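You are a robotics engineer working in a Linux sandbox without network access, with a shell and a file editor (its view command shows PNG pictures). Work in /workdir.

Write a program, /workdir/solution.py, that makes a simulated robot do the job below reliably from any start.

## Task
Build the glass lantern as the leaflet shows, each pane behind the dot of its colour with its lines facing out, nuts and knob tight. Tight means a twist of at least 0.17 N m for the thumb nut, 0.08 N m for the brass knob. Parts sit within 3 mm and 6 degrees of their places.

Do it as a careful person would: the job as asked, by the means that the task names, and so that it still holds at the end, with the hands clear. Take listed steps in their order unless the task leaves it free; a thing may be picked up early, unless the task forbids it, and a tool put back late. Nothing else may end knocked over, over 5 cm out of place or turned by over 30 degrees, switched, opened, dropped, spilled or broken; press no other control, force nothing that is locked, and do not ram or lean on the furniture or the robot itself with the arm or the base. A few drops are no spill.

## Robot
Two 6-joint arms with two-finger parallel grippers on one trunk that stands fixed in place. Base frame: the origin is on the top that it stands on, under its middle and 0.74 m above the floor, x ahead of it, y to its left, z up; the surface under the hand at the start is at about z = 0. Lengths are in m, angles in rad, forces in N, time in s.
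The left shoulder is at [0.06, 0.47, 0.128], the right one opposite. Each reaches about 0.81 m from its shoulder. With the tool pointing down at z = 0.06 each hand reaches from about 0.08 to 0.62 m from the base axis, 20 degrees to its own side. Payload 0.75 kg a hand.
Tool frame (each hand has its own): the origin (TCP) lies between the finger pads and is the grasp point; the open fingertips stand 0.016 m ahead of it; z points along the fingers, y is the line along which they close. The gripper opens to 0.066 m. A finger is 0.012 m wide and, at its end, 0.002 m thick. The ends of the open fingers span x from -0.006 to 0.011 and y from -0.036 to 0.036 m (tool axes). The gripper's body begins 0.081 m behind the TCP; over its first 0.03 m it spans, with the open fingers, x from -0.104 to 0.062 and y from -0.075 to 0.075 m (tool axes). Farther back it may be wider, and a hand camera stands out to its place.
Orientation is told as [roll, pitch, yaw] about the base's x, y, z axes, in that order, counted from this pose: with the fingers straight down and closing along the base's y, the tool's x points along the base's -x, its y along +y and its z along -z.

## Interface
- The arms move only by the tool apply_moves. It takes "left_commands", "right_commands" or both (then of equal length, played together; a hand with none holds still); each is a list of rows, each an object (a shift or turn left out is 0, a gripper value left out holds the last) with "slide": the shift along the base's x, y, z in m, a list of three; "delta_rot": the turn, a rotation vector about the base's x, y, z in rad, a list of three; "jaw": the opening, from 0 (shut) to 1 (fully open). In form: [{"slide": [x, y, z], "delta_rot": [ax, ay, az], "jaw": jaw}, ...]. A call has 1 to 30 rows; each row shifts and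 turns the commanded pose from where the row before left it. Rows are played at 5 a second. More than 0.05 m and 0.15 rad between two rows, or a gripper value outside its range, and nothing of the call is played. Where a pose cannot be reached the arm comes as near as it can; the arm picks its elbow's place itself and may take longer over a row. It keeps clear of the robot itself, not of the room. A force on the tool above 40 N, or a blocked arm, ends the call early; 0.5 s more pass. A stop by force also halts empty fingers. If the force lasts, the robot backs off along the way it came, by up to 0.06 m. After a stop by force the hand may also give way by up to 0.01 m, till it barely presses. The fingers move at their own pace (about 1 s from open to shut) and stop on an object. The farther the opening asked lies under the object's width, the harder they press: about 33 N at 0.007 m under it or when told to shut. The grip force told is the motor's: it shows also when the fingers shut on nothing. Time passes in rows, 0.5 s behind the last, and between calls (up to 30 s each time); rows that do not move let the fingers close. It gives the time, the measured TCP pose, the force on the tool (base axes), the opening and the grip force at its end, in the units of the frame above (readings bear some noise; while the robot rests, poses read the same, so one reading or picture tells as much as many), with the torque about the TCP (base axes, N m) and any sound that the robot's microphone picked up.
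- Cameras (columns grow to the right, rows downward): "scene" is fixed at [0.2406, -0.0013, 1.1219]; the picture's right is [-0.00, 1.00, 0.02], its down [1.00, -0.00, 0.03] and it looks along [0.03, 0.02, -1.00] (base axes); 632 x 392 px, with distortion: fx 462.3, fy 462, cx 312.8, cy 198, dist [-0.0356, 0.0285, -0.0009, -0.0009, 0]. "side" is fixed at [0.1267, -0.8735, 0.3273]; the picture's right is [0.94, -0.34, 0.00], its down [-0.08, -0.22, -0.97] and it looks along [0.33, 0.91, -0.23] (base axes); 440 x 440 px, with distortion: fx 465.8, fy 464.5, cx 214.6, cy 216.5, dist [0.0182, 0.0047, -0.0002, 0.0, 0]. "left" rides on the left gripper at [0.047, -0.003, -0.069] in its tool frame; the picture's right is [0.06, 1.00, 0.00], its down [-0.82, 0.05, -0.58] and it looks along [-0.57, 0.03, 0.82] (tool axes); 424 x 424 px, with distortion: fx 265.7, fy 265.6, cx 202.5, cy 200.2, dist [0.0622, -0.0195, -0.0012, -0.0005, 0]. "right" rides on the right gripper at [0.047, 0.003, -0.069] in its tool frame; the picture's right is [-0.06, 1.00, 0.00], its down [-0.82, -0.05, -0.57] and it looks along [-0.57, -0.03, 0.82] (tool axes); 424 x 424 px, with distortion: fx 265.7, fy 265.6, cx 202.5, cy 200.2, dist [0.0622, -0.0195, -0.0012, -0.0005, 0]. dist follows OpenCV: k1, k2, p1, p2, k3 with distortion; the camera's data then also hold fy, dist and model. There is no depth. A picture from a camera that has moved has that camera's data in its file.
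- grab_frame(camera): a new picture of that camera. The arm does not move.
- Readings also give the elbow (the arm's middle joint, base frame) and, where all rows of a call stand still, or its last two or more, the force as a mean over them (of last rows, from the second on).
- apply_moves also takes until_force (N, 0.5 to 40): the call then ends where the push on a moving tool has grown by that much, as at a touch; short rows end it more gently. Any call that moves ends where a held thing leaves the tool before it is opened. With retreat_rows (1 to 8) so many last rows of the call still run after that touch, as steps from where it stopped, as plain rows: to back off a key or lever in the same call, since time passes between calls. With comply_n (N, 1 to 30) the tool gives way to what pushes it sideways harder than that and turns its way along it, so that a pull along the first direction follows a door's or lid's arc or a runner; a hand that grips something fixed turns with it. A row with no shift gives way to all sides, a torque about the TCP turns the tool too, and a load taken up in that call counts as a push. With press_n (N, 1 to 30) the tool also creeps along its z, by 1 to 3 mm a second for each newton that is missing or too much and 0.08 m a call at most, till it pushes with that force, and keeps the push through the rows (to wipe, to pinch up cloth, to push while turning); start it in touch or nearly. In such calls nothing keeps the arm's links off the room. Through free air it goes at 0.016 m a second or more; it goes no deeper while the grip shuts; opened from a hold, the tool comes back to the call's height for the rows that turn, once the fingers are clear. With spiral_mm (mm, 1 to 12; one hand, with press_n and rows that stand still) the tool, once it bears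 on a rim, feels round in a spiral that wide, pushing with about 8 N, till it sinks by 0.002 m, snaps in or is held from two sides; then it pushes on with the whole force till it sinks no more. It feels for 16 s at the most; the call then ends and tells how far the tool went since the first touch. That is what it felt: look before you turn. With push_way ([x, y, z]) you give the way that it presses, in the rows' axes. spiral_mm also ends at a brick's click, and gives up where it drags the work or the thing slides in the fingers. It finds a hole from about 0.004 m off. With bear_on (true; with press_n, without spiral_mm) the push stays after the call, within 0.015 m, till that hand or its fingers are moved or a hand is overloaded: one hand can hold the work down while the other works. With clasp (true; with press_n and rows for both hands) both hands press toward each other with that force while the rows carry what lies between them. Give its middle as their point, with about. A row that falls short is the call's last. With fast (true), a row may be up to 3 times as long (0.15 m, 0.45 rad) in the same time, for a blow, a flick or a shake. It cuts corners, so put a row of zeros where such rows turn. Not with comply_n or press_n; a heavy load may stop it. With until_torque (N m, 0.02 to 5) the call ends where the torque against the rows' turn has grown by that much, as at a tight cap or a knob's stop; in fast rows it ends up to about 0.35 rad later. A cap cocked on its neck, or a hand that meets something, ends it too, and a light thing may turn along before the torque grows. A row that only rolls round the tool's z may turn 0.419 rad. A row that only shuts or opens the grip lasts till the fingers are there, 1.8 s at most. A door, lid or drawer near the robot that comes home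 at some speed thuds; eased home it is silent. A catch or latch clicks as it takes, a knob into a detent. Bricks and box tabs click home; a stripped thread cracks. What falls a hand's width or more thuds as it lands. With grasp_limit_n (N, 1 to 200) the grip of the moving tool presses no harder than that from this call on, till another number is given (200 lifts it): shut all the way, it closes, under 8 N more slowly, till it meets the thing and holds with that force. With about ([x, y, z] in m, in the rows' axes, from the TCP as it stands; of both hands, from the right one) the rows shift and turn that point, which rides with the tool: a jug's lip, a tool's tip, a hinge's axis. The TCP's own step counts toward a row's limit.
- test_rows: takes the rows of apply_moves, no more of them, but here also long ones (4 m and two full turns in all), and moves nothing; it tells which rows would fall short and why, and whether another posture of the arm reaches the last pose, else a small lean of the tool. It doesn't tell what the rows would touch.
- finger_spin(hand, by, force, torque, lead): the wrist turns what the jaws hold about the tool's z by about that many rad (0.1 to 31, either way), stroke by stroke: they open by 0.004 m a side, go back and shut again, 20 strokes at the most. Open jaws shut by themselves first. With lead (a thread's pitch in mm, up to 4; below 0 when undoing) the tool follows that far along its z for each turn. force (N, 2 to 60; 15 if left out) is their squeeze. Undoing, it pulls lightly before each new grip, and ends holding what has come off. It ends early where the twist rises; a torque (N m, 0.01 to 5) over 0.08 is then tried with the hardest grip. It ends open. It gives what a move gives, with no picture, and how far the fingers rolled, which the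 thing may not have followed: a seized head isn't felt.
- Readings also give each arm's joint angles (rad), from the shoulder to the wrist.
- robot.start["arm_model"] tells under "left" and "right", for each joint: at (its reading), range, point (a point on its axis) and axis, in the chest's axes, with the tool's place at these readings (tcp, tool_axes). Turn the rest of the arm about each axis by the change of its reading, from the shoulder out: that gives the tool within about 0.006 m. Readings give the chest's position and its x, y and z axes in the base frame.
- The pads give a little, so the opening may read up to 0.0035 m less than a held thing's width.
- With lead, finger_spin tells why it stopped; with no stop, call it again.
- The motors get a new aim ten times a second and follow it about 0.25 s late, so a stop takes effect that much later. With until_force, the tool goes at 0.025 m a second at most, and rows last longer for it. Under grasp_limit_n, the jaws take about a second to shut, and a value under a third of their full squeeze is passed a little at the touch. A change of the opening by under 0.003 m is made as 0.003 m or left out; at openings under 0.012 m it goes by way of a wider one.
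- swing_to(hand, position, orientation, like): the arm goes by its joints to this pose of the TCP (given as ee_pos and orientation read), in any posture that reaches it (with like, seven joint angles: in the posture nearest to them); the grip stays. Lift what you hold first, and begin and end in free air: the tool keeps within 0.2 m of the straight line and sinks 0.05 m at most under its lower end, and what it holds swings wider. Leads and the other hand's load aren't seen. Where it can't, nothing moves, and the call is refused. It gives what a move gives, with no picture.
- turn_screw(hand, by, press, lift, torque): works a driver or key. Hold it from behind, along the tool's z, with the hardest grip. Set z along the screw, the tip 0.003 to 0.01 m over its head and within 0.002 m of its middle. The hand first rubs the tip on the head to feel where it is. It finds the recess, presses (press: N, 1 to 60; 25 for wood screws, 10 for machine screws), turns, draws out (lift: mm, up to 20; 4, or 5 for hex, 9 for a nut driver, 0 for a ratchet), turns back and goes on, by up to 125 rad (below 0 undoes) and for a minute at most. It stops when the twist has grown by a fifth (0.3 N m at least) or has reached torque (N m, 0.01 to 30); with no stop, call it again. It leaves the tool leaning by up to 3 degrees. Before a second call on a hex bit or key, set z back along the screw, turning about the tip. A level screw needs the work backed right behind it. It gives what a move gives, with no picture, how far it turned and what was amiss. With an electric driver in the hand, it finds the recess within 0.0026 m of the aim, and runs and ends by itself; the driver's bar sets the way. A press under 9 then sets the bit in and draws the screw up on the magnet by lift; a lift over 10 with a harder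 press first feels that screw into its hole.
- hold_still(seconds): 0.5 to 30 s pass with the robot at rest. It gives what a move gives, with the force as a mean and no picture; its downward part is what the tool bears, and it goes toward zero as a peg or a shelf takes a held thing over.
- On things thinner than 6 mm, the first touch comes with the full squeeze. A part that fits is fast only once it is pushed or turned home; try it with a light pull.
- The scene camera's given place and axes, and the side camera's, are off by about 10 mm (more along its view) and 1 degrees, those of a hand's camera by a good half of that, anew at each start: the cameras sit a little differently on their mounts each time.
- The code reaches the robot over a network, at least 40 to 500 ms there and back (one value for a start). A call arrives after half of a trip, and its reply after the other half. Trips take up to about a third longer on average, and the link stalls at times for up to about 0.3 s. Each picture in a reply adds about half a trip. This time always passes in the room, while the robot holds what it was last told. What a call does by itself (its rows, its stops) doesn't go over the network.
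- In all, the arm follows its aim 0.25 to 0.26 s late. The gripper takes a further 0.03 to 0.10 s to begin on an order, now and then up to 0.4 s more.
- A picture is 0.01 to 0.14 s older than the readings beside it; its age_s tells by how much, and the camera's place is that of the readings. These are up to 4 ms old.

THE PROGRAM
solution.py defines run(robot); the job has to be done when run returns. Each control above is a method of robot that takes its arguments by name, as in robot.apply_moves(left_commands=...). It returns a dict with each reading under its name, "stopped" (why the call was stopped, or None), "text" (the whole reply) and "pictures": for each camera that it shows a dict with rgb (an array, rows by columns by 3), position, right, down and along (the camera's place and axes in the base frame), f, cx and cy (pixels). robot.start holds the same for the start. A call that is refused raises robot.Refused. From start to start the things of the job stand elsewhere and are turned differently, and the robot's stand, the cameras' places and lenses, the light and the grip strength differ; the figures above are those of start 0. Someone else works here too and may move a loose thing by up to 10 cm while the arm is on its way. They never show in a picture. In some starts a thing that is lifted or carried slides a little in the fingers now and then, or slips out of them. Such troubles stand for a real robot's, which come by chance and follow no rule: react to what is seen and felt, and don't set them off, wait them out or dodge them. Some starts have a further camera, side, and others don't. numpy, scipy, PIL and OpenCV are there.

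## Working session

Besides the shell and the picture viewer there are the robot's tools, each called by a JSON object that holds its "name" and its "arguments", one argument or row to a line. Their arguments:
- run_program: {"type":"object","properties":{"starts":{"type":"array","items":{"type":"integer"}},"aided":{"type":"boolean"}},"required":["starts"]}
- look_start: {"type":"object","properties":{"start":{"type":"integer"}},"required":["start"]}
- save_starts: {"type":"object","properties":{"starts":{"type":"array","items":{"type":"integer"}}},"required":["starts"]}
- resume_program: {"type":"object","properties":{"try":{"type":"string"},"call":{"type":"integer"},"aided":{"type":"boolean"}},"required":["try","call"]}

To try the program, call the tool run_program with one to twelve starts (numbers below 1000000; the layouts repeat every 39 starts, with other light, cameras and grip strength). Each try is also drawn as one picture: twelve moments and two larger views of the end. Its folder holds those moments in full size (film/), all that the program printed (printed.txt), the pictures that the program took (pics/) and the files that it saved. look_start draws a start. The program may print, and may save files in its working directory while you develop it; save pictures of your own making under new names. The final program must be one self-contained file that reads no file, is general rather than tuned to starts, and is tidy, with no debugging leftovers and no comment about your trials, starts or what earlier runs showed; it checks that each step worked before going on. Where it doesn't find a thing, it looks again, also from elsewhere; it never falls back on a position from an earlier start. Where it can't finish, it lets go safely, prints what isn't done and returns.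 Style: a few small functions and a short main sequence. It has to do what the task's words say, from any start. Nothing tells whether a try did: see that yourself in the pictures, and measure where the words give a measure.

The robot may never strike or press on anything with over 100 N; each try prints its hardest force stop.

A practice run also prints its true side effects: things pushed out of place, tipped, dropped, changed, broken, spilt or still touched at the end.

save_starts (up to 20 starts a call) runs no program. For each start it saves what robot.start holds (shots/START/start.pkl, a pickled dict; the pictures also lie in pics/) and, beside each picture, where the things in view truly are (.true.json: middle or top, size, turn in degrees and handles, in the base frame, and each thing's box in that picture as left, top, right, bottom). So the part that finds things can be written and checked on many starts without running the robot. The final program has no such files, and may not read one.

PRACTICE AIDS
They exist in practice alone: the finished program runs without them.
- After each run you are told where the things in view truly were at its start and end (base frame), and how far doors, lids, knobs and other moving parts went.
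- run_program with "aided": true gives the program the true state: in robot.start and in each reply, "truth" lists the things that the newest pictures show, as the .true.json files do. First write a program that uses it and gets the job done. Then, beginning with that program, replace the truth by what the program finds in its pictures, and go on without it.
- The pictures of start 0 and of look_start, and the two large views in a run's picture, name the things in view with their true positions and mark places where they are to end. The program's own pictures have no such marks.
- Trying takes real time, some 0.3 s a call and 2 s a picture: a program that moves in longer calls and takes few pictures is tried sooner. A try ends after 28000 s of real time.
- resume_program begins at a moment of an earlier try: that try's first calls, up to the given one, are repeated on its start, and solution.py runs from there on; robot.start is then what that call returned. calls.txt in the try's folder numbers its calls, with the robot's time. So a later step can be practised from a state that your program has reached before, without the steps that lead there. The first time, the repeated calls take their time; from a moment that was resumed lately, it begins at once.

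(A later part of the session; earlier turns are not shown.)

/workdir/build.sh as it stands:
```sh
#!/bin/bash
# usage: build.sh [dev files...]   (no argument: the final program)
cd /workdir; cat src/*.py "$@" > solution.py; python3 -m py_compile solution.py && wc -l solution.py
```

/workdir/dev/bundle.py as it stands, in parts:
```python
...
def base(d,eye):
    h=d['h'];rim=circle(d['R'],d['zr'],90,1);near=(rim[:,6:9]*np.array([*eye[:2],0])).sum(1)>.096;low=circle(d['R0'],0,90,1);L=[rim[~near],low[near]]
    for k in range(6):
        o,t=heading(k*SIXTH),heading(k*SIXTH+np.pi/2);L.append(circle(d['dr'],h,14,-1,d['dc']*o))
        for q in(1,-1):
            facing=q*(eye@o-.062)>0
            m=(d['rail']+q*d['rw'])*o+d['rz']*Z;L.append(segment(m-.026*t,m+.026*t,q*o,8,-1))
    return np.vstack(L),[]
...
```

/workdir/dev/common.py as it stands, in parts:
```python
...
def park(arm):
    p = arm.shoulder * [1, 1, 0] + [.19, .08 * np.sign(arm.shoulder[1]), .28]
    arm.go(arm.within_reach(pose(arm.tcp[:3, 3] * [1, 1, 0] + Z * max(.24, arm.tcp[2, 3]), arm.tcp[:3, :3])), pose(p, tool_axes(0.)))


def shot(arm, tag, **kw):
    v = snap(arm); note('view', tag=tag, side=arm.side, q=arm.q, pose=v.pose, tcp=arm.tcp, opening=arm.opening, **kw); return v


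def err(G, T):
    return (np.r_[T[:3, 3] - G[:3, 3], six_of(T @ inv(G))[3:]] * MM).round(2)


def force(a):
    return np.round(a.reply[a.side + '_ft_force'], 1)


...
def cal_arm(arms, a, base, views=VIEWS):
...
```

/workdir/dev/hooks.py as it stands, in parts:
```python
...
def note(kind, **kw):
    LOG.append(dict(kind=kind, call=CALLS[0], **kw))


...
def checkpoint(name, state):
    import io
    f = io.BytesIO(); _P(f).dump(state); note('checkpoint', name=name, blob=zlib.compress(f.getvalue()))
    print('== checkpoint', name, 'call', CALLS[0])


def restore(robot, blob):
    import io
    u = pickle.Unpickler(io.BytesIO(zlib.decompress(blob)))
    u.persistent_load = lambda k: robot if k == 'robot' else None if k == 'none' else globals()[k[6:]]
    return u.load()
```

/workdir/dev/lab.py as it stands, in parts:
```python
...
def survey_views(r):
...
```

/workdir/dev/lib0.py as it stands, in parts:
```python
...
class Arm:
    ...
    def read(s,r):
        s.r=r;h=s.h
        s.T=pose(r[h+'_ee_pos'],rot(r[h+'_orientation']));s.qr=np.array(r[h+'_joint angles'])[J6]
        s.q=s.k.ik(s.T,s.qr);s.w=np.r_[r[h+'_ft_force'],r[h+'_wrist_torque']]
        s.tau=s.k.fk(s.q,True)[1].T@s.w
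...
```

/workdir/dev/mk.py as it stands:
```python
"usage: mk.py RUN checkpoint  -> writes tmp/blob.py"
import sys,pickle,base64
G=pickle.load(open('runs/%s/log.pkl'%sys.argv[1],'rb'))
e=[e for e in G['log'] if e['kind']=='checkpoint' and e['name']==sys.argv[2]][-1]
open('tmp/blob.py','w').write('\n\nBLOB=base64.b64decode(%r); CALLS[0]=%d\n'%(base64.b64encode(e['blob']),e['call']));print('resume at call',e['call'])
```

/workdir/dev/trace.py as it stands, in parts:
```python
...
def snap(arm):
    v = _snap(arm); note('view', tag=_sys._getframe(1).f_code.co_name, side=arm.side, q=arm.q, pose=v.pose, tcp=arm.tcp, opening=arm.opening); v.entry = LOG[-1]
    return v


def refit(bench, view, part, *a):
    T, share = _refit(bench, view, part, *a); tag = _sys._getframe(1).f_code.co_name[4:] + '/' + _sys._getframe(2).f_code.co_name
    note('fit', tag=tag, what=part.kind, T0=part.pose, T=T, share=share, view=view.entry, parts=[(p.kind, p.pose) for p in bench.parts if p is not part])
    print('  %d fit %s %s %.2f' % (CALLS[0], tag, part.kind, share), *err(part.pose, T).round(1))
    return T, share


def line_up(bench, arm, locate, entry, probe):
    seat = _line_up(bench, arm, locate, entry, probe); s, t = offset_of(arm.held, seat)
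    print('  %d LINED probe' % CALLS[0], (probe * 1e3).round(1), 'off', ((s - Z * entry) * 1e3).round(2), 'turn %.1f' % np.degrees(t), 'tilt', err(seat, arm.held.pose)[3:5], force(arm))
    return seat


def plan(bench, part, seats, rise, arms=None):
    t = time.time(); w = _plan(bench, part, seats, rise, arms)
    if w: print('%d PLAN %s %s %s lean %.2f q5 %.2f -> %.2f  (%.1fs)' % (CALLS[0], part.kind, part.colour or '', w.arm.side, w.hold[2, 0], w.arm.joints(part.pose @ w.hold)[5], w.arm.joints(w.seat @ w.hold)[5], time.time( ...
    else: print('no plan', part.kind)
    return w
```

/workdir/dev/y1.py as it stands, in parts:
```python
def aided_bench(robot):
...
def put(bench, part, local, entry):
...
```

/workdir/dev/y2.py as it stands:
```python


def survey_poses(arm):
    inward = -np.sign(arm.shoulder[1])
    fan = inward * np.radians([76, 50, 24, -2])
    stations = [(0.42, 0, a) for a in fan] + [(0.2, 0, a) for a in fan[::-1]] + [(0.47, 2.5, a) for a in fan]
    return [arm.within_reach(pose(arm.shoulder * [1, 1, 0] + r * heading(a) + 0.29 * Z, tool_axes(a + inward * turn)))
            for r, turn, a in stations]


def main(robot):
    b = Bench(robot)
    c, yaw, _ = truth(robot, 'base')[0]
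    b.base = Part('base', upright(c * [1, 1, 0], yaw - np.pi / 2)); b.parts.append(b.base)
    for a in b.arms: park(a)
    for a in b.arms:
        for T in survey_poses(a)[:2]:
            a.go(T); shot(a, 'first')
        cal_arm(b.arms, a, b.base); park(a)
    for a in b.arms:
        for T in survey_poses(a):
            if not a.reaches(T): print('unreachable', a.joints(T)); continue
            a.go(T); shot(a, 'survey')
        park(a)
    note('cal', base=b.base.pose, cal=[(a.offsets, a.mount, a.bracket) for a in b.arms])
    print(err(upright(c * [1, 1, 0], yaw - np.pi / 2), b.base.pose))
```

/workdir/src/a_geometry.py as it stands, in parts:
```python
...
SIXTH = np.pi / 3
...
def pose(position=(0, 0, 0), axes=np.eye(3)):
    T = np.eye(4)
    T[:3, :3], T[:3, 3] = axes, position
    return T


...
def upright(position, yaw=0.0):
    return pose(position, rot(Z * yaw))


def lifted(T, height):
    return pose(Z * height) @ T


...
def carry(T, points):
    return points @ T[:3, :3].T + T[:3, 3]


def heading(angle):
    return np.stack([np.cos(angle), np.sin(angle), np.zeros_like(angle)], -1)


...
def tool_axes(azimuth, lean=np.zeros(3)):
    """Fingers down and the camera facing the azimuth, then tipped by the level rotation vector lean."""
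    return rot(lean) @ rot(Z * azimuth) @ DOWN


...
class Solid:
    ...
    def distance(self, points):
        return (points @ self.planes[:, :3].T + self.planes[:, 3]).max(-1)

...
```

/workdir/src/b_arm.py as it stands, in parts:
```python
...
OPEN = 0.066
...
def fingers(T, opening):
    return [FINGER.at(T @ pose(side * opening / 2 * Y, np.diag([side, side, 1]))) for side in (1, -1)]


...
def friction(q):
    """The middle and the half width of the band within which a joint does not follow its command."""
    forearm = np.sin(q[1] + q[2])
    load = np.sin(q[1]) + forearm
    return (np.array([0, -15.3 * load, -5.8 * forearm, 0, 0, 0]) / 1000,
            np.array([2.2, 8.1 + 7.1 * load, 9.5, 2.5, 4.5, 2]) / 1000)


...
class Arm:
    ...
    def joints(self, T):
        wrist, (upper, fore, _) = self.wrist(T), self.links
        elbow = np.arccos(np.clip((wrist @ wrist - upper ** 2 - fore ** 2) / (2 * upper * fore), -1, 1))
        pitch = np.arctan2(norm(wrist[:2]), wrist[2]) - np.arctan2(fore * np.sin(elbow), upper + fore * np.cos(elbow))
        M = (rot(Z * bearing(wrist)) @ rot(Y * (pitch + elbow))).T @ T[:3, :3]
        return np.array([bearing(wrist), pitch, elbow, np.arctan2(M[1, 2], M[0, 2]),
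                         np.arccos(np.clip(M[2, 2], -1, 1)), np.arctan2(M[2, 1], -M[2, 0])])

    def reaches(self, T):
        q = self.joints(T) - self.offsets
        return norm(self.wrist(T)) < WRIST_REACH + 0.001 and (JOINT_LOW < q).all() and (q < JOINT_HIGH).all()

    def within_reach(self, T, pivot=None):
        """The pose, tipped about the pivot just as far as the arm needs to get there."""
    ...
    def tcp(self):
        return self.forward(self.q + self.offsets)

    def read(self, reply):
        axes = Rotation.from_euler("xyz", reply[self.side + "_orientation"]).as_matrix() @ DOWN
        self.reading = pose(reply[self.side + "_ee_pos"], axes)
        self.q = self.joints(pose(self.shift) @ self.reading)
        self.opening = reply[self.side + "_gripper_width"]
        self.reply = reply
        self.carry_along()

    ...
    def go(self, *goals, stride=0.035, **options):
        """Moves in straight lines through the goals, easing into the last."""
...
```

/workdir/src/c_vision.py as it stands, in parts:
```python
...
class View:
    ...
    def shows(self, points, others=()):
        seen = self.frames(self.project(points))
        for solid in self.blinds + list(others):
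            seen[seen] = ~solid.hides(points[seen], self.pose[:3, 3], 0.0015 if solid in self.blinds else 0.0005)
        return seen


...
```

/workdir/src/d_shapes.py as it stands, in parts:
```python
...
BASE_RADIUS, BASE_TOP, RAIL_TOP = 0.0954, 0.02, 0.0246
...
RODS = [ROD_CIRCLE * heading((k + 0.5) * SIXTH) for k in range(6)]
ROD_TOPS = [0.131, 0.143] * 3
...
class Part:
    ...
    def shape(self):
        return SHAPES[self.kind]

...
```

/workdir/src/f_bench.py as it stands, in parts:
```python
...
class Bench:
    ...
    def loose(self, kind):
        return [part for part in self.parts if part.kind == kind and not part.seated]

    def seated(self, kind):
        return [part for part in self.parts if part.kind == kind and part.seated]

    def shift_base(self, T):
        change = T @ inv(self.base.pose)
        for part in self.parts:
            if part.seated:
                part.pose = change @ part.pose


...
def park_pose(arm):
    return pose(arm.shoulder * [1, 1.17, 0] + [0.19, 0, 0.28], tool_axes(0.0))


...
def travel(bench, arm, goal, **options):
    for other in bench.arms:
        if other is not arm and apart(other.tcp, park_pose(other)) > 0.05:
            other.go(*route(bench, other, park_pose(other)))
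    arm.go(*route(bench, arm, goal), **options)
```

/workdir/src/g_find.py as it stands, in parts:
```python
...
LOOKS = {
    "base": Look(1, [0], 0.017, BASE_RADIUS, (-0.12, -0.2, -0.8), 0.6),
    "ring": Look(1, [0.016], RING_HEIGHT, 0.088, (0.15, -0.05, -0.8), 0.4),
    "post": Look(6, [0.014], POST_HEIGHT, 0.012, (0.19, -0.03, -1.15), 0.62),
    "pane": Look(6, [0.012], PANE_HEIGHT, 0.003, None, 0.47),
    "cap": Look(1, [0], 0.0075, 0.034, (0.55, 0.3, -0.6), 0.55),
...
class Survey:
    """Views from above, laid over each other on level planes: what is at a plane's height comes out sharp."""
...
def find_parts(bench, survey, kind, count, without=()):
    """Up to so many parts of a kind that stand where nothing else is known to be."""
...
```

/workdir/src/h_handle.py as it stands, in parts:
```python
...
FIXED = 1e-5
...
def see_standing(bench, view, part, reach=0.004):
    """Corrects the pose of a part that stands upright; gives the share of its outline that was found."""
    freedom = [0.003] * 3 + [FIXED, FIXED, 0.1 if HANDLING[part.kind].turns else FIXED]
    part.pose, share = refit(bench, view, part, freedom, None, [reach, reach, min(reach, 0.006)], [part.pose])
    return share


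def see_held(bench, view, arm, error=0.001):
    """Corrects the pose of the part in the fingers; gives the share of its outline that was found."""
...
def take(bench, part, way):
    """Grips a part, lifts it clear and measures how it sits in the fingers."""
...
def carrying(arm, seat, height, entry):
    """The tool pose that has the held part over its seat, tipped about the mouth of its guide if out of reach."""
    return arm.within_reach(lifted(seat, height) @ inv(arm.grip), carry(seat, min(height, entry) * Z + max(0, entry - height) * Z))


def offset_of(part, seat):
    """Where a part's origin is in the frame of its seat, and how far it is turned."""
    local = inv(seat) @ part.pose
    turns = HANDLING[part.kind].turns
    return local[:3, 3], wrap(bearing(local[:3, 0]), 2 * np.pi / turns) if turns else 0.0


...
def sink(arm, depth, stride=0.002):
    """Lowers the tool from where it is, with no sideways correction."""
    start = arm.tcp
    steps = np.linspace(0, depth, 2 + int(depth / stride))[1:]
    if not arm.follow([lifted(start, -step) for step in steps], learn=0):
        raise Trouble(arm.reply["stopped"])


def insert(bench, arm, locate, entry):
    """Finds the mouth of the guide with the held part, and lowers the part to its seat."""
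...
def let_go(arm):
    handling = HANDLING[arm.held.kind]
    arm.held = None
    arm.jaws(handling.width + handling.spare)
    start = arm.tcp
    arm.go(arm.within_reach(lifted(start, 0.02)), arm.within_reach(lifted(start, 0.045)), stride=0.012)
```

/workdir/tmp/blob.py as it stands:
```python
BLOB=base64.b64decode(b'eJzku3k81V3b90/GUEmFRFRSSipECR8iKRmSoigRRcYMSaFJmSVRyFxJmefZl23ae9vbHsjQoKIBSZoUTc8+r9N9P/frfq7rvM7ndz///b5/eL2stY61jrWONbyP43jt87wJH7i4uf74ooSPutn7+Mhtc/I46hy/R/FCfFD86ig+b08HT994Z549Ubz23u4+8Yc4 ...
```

View /workdir/runs/020_start7/film.png

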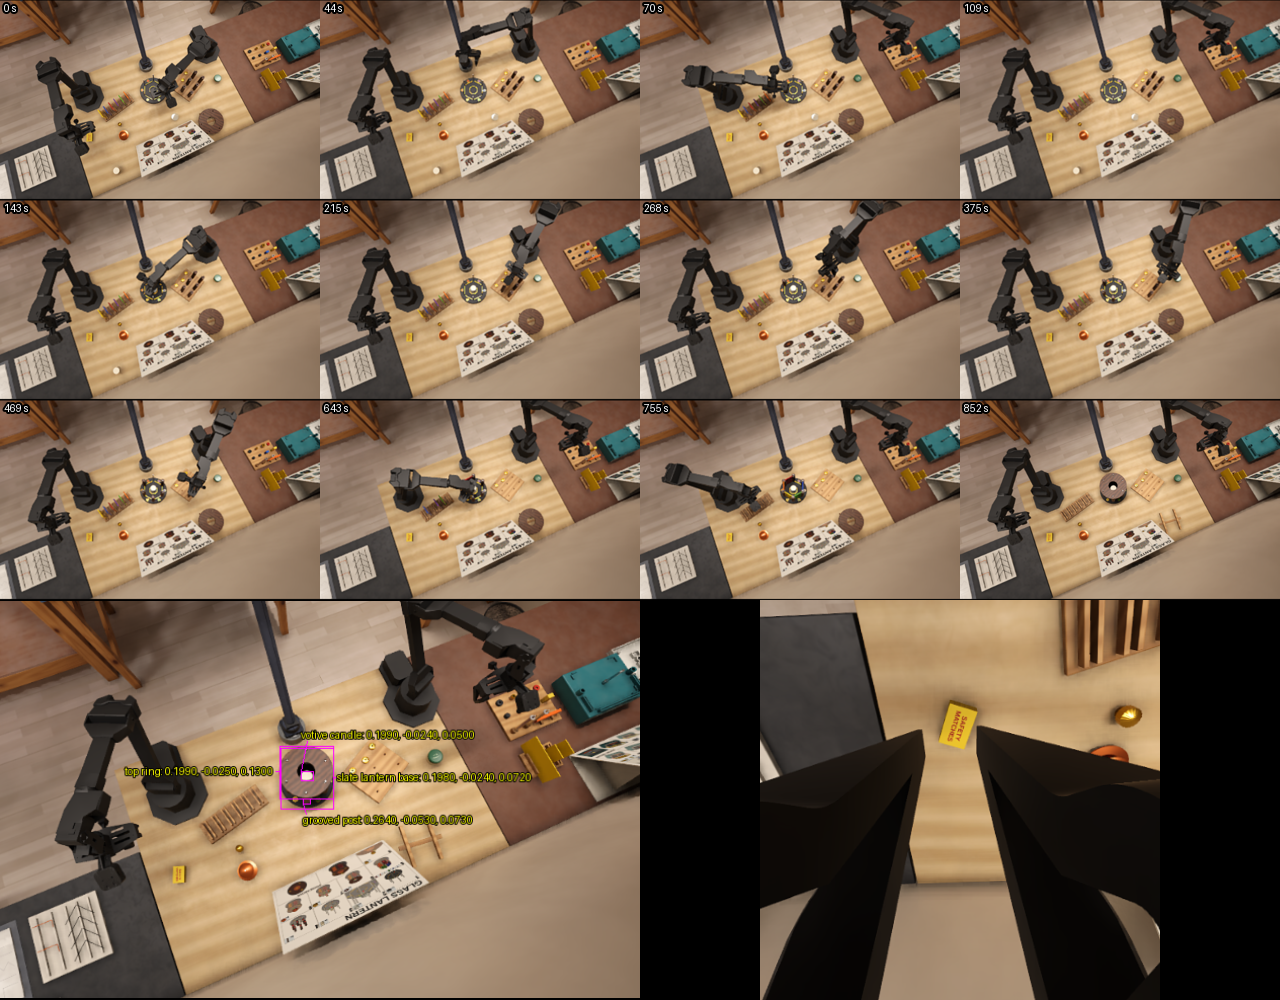

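```bash
cd /workdir && ./build.sh dev/hooks.py dev/common.py dev/y2.py && cat > tmp/a.py <<'E'
from dev.lab import *
r=Run('021_start1'); b,V=survey_views(r)
v0=V['survey'][0]
xs,ys=np.arange(.06,.70,.02),np.arange(-.56,.561,.02)
G=np.dstack(np.meshgrid(xs,ys,[.01],indexing='ij')); P=G.reshape(-1,3)
ok=np.ones(len(P),bool)
for f in b.fixtures: ok&=f.distance(P)>.012
def cover(stations):
    W=[]
    for a in b.arms:
        inward=-np.sign(a.shoulder[1])
        for rr,an,turn in stations:
            an=inward*np.radians(an)
            T=a.within_reach(pose(a.shoulder*[1,1,0]+rr*heading(an)+.29*Z,tool_axes(an+inward*turn)))
            if not a.reaches(T): print('unreach',rr,an,turn,a.joints(T))
            v=copy.copy(v0); v.pose=T@a.mount; v.blinds=fingers(T,.066)
            ray=v.pose[:3,3]-P
            W.append(v.shows(P,b.fixtures)*(ray[:,2]/norm(ray,axis=1)>.72))
    return np.sum(W,0)
def show(st):
    c=cover(st); print(len(st),[(c[ok]<k).mean().round(3) for k in (1,2,3,4)])
    C=np.where(ok,c,-1).reshape(G.shape[:2])
    for row in C[::1]: print(''.join('#' if x<0 else str(min(9,x)) for x in row))
fan=[76,50,24,-2]
show([(.42,a,0) for a in fan]+[(.2,a,0) for a in fan[::-1]]+[(.47,a,2.5) for a in fan])
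fan=[76,50,24,-2]
show([(.42,a,0) for a in fan]+[(.2,a,0) for a in fan[::-1]]+[(.47,a,2.5) for a in fan]+[(.29,a,2.7) for a in (-10,25,60)])
E
./py tmp/a.py
```

```text
1278 solution.py
12 [np.float64(0.067), np.float64(0.192), np.float64(0.332), np.float64(0.5)]
###########00122334554444555655545555443322100###########
###########00123344566665665666655666543332100###########
##########0001333555566566667666655655554331000##########
##########0012244555555566666666655555554332100##########
0########000223335655445666666666444555533332000########0
00######00013334456655455667766655455565444331000######00
000000000012444445566555557787865555565544444210000000000
000000000223344445566656688877787655665555554422000000000
111110112334445557776787788758888776777555544433211111111
111123223445555567777778889757988886777665555554333321111
122233344455556766766799877666778996665665555555444332221
222233444565555666556999875565778987555455555665444332222
222234444556655654456788885666578867653456556664444432222
222334444566776664456678865556677766553456777664444442222
222434444566677664545688655545557776645456777765444443222
323445554566667766566787555545556688665557665455445553323
333444555555455676666865544543444676666676654355555543333
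333334555544446776666654443222334566666778654345555432333
322334455445556776555343344222344434555778654444555432223
333333456555455666553344443222335433455665554555555343333
333344666666555566433334333343343333335555566666666443333
333444666666666543333323333433333223333444666666666444333
333444555666655533333332333233333223233334556666554444433
233444555554444433322332232223332222223333455555554444432
123444443333322333322223212222322322222333332333554444422
111333333333332332112223311222123222221123323333333333211
111233333333333231111112221111123211111123322233333332211
111223332332222211111111221000121111111113322232223322211
111222222232222222111111100000011111111122222222222122211
111211122232222211111111000000001111112222222222221111211
111111112232221111111110000000000111111122222222211111111
111111111133111111111100000000000001111111222322111111111
15 [np.float64(0.025), np.float64(0.139), np.float64(0.267), np.float64(0.42)]
###########22344545665555665666656666555544322###########
###########22345566677776775677766777665554322###########
##########2223555777677677767777766766776553223##########
##########3234466776666677766777766666676554333##########
0########333545557866556777666777555666755555333########0
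11######33346656677766566667766666566677666664333######10
111122223345776667677665557787865666676666777543322221111
111122222556677667677756688877787656776678887755222221111
222232335667778879886787788758888776788678877766533332222
333345556778888889888889989757999997889888888887665543333
344456677788889987877899877666789997776787888888777654443
444466777898887777667999875565779998666566778998777554444
444456777889966765567898885666578978764567678997776654444
444556677899887775567778865556677877664567888897666664443
444656666887788775656788655545557787756567888877666665443
434556665788778877677787555545556699776668776577656664434
344555666666555676666865544543444676666676655466666654443
333445666655557776666654443222334566666778665456666543333
322345566556667876555343344222344434555779765555666542223
333334567666566666553344443222335433455676665666666443333
333344777777655566433334333343343333335556677777777443333
333444667776666543333323333433333223333444677777766444333
333444555666655533333332333233333223233334556777554444433
233444555554444433322332232223332222223333455555554444432
123444443333322333322223212222322322222333332333554444422
111333333333332332112223311222123222221123323333333333211
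111233333333333231111112221111123211111123322233333332211
111223332332222211111111221000121111111113322232223322211
111222222232222222111111100000011111111122222222222122211
111211122232222211111111000000001111112222222222221111211
111111112232221111111110000000000111111122222222211111111
111111111133111111111100000000000001111111222322111111111
```

```bash
cd /workdir && cat > dev/y3.py <<'E'


def survey_poses(arm):
    inward = -np.sign(arm.shoulder[1])
    fan = inward * np.radians([76, 50, 24, -2])
    stations = [(0.42, 0, a) for a in fan] + [(0.2, 0, a) for a in fan[::-1]] + [(0.47, 2.5, a) for a in fan]
    stations += [(0.29, 2.7, a) for a in inward * np.radians([-10, 25, 60])]
    return [arm.within_reach(pose(arm.shoulder * [1, 1, 0] + r * heading(a) + 0.29 * Z, tool_axes(a + inward * turn)))
            for r, turn, a in stations]


def main(robot):
    bench = restore(robot, BLOB); bench.robot = robot
    for a in bench.arms: a.robot = robot
    views = []
    for a in bench.arms: travel(bench, a, park_pose(a), opening=OPEN)
    for a in bench.arms:
        for T in survey_poses(a):
            a.go(T); views.append(shot(a, 'survey'))
        park(a)
    S = Survey(views)
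    for kind in ('cap', 'nut', 'knob'):
        P = find_parts(bench, S, kind, LOOKS[kind].count); bench.parts += P
        print(kind, [p.pose[:3, 3].round(4) for p in P])
    checkpoint('found', bench)
    ring = bench.seated('ring')[0]
    for k in (1, 3, 5):
        seat = bench.base.pose @ pose(RODS[k] + .134 * Z)
        print(k, seat[:3, 3], [norm((seat[:3, 3] - a.shoulder)[:2]) for a in bench.arms])
        for nut in bench.loose('nut'):
            w = plan(bench, nut, [seat @ upright(0 * Z, a) for a in np.arange(24) * np.pi / 12], .02)
E
./py dev/mk.py 020_start7 ring; ./build.sh dev/hooks.py dev/common.py dev/trace.py tmp/blob.py dev/y3.py
```

```text
resume at call 453
1315 solution.py
```

{"name": "resume_program", "arguments": {
  "try": "020_start7",
  "call": 453,
  "aided": true
}}

```text
start 7: the program ran to its end; ended at 933 s after 71 calls; force stops 4, the hardest at 99 N; side effects: none; picture: runs/022_start7/film.png
truly, at the start (base frame, m): slate lantern base middle [0.198, -0.024, 0.072], turned -84.0 degrees; grooved post middle [0.219, 0.276, 0.067], turned 29.0 degrees; grooved post middle [0.25, 0.219, 0.067], turned 29.0 degrees; grooved post middle [0.281, 0.162, 0.067], turned 29.0 degrees; grooved post middle [0.272, 0.305, 0.067], turned 29.0 degrees; grooved post middle [0.303, 0.248, 0.067], turned 29.0 degrees; grooved post middle [0.334, 0.191, 0.067], turned 29.0 degrees; red pane middle [0.211, -0.326, 0.062], turned -166.0 degrees; orange pane middle [0.181, -0.21, 0.062], turned -166.0 degrees; yellow pane middle [0.23, -0.404, 0.062], turned -166.0 degrees; green pane middle [0.191, -0.248, 0.062], turned -166.0 degrees; blue pane middle [0.221, -0.365, 0.062], turned -166.0 degrees; purple pane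 middle [0.201, -0.287, 0.062], turned -166.0 degrees; glass candle cup middle [0.432, 0.037, 0.016], turned 122.0 degrees; votive candle middle [0.599, -0.449, 0.025], turned -63.0 degrees; top ring middle [0.558, 0.256, 0.02], turned -96.0 degrees
truly, at the end (base frame, m): slate lantern base middle [0.198, -0.024, 0.072], turned -84.0 degrees; grooved post middle [0.14, -0.067, 0.073], turned -145.0 degrees; grooved post middle [0.235, -0.02, 0.037], turned -173.0 degrees; grooved post middle [0.281, 0.162, 0.067], turned 29.0 degrees; grooved post middle [0.272, 0.305, 0.067], turned 29.0 degrees; grooved post middle [0.303, 0.248, 0.067], turned 29.0 degrees; grooved post middle [0.334, 0.191, 0.067], turned 29.0 degrees; red pane middle [0.082, -0.126, 0.003], turned 0.0 degrees; orange pane middle [0.181, -0.21, 0.062], turned -166.0 degrees; yellow pane middle [0.23, -0.404, 0.062], turned -166.0 degrees; green pane middle [0.191, -0.248, 0.062], turned -166.0 degrees; blue pane middle [0.221, -0.365, 0.062], turned -166.0 degrees; purple pane middle [0.201, -0.287, 0.062], turned -166.0 degrees; glass candle cup middle [0.199, -0.024, 0.036], turned 23.0 degrees; votive candle middle [0.198, -0.023, 0.05], turned -56.0 degrees; top ring middle [0.558, 0.256, 0.02], turned -96.0 degrees
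cap [array([ 0.417 , -0.3367,  0.0009])]
nut [array([0.1844, 0.2456, 0.0153]), array([0.2221, 0.1998, 0.0159]), array([0.2422, 0.1408, 0.0142])]
knob [array([ 0.3358, -0.3312,  0.0008])]
== checkpoint found call 524
1 [ 0.2198 -0.0954  0.133 ] [np.float64(0.5873906515911795), np.float64(0.4073475879526863)]
no plan nut
no plan nut
no plan nut
3 [0.2695 0.019  0.133 ] [np.float64(0.4971674901085979), np.float64(0.5320526731524534)]
524 PLAN nut  left lean 0.00 q5 -0.02 -> 0.06  (0.7s)
524 PLAN nut  left lean 0.00 q5 0.02 -> 0.06  (0.7s)
524 PLAN nut  left lean 0.00 q5 -2.37 -> 0.06  (0.3s)
5 [0.1456 0.0049 0.133 ] [np.float64(0.4728127849933121), np.float64(0.48262614550035776)]
524 PLAN nut  left lean 0.00 q5 -0.02 -> 0.07  (0.8s)
524 PLAN nut  left lean 0.00 q5 0.02 -> 0.07  (0.8s)
524 PLAN nut  left lean 0.00 q5 -2.37 -> 0.07  (0.3s)
```

```bash
cd /workdir; cat runs/022_start7/printed.txt; wc -l runs/022_start7/calls.txt; sed -n '1,3p;83,88p;450,456p' runs/022_start7/calls.txt; echo; sed -n '83,88p;450,456p' runs/020_start7/calls.txt; echo; sed -n '83,88p' runs/019_start7/calls.txt; wc -l runs/019_start7/calls.txt; ls runs/022_start7 runs/022_start7/film
```

```text
cap [array([ 0.417 , -0.3367,  0.0009])]
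nut [array([0.1844, 0.2456, 0.0153]), array([0.2221, 0.1998, 0.0159]), array([0.2422, 0.1408, 0.0142])]
knob [array([ 0.3358, -0.3312,  0.0008])]
== checkpoint found call 524
1 [ 0.2198 -0.0954  0.133 ] [np.float64(0.5873906515911795), np.float64(0.4073475879526863)]
no plan nut
no plan nut
no plan nut
3 [0.2695 0.019  0.133 ] [np.float64(0.4971674901085979), np.float64(0.5320526731524534)]
524 PLAN nut  left lean 0.00 q5 -0.02 -> 0.06  (0.7s)
524 PLAN nut  left lean 0.00 q5 0.02 -> 0.06  (0.7s)
524 PLAN nut  left lean 0.00 q5 -2.37 -> 0.06  (0.3s)
5 [0.1456 0.0049 0.133 ] [np.float64(0.4728127849933121), np.float64(0.48262614550035776)]
524 PLAN nut  left lean 0.00 q5 -0.02 -> 0.07  (0.8s)
524 PLAN nut  left lean 0.00 q5 0.02 -> 0.07  (0.8s)
524 PLAN nut  left lean 0.00 q5 -2.37 -> 0.07  (0.3s)
524 runs/022_start7/calls.txt
1 4.8 s apply_moves
2 7.2 s apply_moves
3 11.6 s apply_moves
83 195.7 s apply_moves
84 198.2 s apply_moves
85 198.6 s grab_frame
86 203.7 s apply_moves
87 207.2 s apply_moves
88 207.5 s grab_frame
450 827.1 s grab_frame
451 829.3 s apply_moves
452 831.8 s apply_moves
453 832.1 s grab_frame
454 833.4 s apply_moves
455 834.5 s apply_moves
456 836.1 s apply_moves

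83 195.7 s apply_moves
84 198.2 s apply_moves
85 198.6 s grab_frame
86 203.7 s apply_moves
87 207.2 s apply_moves
88 207.5 s grab_frame
450 840.8 s grab_frame
451 842.3 s apply_moves
452 844.8 s apply_moves
453 845.1 s grab_frame
454 850.3 s apply_moves
455 852.0 s apply_moves

83 195.7 s apply_moves
84 198.2 s apply_moves
85 198.6 s grab_frame
86 203.7 s apply_moves
87 208.0 s apply_moves
88 208.4 s grab_frame
148 runs/019_start7/calls.txt
runs/022_start7:
calls.txt
film
film.png
log.pkl
pics
printed.txt
solution.py

runs/022_start7/film:
00_198s.png
01_240s.png
02_268s.png
03_318s.png
04_355s.png
05_417s.png
06_469s.png
07_551s.png
08_613s.png
09_721s.png
10_801s.png
11_933s.png
```

View /workdir/runs/022_start7/film.png

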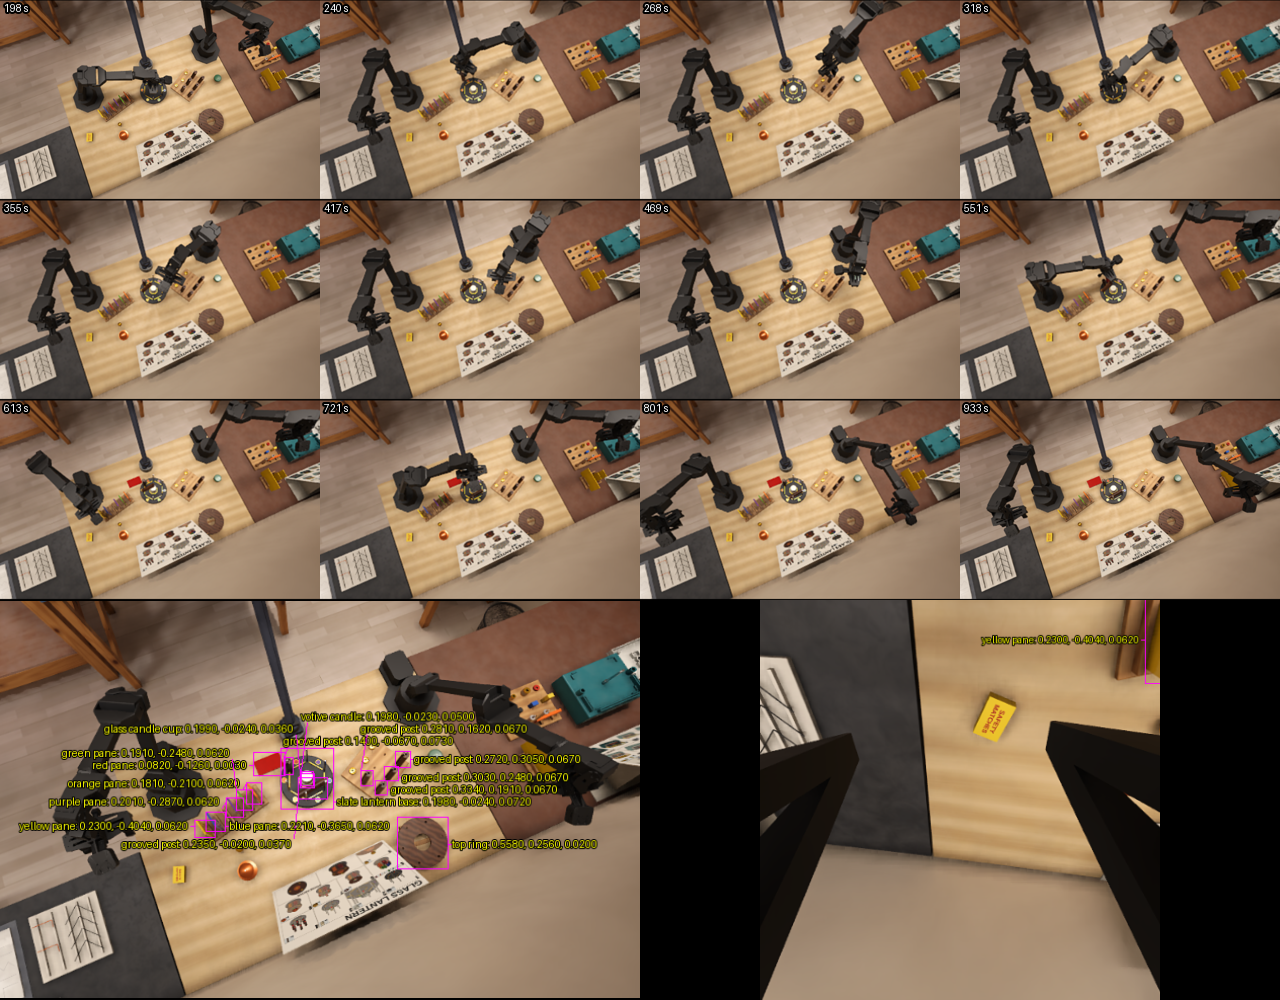

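```bash
cd /workdir && paste runs/020_start7/calls.txt runs/022_start7/calls.txt | awk '$2!=$6{print; n++; if(n>12) exit}'; grep -n "RESULT\|PLAN" runs/020_start7/printed.txt | head -8
```

```text
150 318.6 s apply_moves	150 318.0 s apply_moves
151 319.0 s grab_frame	151 318.4 s grab_frame
152 320.4 s apply_moves	152 320.0 s apply_moves
153 322.9 s apply_moves	153 322.5 s apply_moves
154 323.2 s grab_frame	154 322.8 s grab_frame
155 328.6 s apply_moves	155 328.2 s apply_moves
156 329.1 s grab_frame	156 328.7 s grab_frame
157 331.6 s apply_moves	157 331.2 s apply_moves
158 332.1 s grab_frame	158 331.7 s grab_frame
159 334.1 s apply_moves	159 333.7 s apply_moves
160 334.5 s grab_frame	160 334.1 s grab_frame
161 336.4 s apply_moves	161 335.9 s apply_moves
162 336.8 s grab_frame	162 336.3 s grab_frame
2:85 PLAN post  left lean 0.24 q5 0.14 -> 2.61  (0.1s)
24:RESULT post [-0.2 -0.6 -0.9] 0.0
25:115 PLAN post  left lean 0.46 q5 1.42 -> -2.54  (0.1s)
58:RESULT post [-0.3  0.3 -0.5] -0.1
59:154 PLAN post  left lean -0.35 q5 -0.98 -> 0.02  (0.1s)
78:RESULT post [-0.2  0.8 -1.7] 0.1
79:180 PLAN post  left lean -0.12 q5 0.47 -> -0.22  (0.1s)
104:RESULT post [ 0.4  0.7 -0.9] 0.6
```

```bash
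cd /workdir
cat > dev/y4.py <<'E'


def survey_poses(arm):
    inward = -np.sign(arm.shoulder[1])
    fan = inward * np.radians([76, 50, 24, -2])
    stations = [(0.42, 0, a) for a in fan] + [(0.2, 0, a) for a in fan[::-1]] + [(0.47, 2.5, a) for a in fan]
    stations += [(0.29, 2.7, a) for a in inward * np.radians([-10, 25, 60])]
    return [arm.within_reach(pose(arm.shoulder * [1, 1, 0] + r * heading(a) + 0.29 * Z, tool_axes(a + inward * turn)))
            for r, turn, a in stations]


def on_ring(bench, local):
    ring = bench.seated('ring')[0]
    def locate(view):
        if view:
            T, share = refit(bench, view, ring, [.002, .002, .001, FIXED, FIXED, .01], None, [.005, .005, .003], [ring.pose])
            bench.shift_base(T @ inv(ring.pose) @ bench.base.pose)
        return bench.base.pose @ local
    return locate


def spin(bench, arm, part, locate, **kw):
    q0, T0 = arm.q, arm.tcp
    r = arm.robot.finger_spin(hand=arm.side, **kw); arm.held = None; arm.read(r)
    print('SPIN', kw, '|', [l for l in r['text'].split('\n') if not l.startswith(('left_', 'right_', 'chest'))], 'moved', err(T0, arm.tcp), force(arm), r[arm.side + '_wrist_torque'], arm.opening)
    v = snap(arm); seat = locate(v); see_standing(bench, v, part, .006); print('   now at', (offset_of(part, locate(None))[0] * 1e3).round(1), 'tcp', (carry(inv(locate(None)), arm.tcp[:3, 3]) * 1e3).round(1))
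    return r


def screw(bench, part, locate_of, local, entry, torque, lead):
    seats = [bench.base.pose @ local @ upright(0 * Z, a) for a in np.arange(24) * np.pi / 12]
    way = plan(bench, part, seats, entry + .012)
    if not way: return
    arm = way.arm; take(bench, part, way)
    locate = locate_of(bench, inv(bench.base.pose) @ way.seat)
    travel(bench, arm, carrying(arm, locate(None), entry + 0.025, entry))
    v = snap(arm); see_held(bench, v, arm); locate(v)
    seat = line_up(bench, arm, locate, entry, np.zeros(3))
    sink(arm, offset_of(part, seat)[0][2] - entry + .005)
    v = snap(arm); see_held(bench, v, arm); print('touch', (offset_of(part, locate(v))[0] * 1e3).round(1), force(arm))
    for i in range(8):
        r = spin(bench, arm, part, locate, by=6.28, lead=lead, torque=torque)
        if r['stopped'] or 'tight' in r['text'] or 'twist' in r['text']: break
    note('spun', aim=arm.aim, q=arm.q)
    arm.aim = arm.q + friction(arm.q)[0] + arm.bias
    start = arm.tcp
    arm.go(lifted(start, .02), arm.within_reach(lifted(start, .045)), stride=.012, learn=1); print('  after lift', err(arm.within_reach(lifted(start, .045)), arm.tcp))
    v = snap(arm); locate(v); see_standing(bench, v, part); print('RESULT', part.kind, (offset_of(part, locate(None))[0] * 1e3).round(1))
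    part.seated = True


def main(robot):
    bench = aided_bench(robot)
    for a in bench.arms: park(a)
    for a in bench.arms:
        cal_arm(bench.arms, a, bench.base); park(a)
    views = []
    for a in bench.arms:
        for T in survey_poses(a):
            a.go(T); views.append(shot(a, 'survey'))
        park(a)
    note('cal', base=bench.base.pose, cal=[(a.offsets, a.mount, a.bracket) for a in bench.arms])
    S = Survey(views)
    for kind in ('cap', 'nut', 'knob'):
        P = find_parts(bench, S, kind, LOOKS[kind].count); bench.parts += P
        print(kind, [p.pose[:3, 3].round(4) for p in P])
    checkpoint('found', bench)
    for part in bench.loose('post'):
        k = len(bench.seated('post'))
        put(bench, part, upright(RODS[k] + Z * BASE_TOP, (k + 3.5) * SIXTH), ROD_TOPS[k] - BASE_TOP)
    for part in bench.loose('ring'): put(bench, part, pose(Z * .126), .017)
    checkpoint('ring', bench)
    for k, lead in zip((1, 3, 5), (1, 1.5, 2)):
        screw(bench, bench.loose('nut')[0], on_ring, pose(RODS[k] + .134 * Z), .009, .21, lead)
    checkpoint('nuts', bench)
    cap = bench.loose('cap')[0]; local = pose(.128 * Z)
    way = plan(bench, cap, [bench.base.pose @ local @ upright(0 * Z, a) for a in np.arange(24) * np.pi / 12], .02)
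    take(bench, cap, way); locate = on_ring(bench, inv(bench.base.pose) @ way.seat)
    insert(bench, way.arm, locate, .006); print('  down', (offset_of(cap, locate(None))[0] * 1e3).round(1), force(way.arm))
    let_go(way.arm); cap.seated = True
    v = snap(way.arm); locate(v); see_standing(bench, v, cap); print('RESULT cap', (offset_of(cap, locate(None))[0] * 1e3).round(1))
    checkpoint('cap', bench)
    screw(bench, bench.loose('knob')[0], on_ring, inv(bench.base.pose) @ cap.pose @ pose(.0376 * Z), .007, .11, 1)
    for a in bench.arms: travel(bench, a, park_pose(a))
E
sed -n '/^def aided_bench/,/^def main/p' dev/y1.py | sed '$d' > dev/y1lib.py
./build.sh dev/hooks.py dev/common.py dev/trace.py dev/y1lib.py dev/y4.py; grep -n "def drag" -A28 dev/x*.py | head -70
```

```text
1397 solution.py
```

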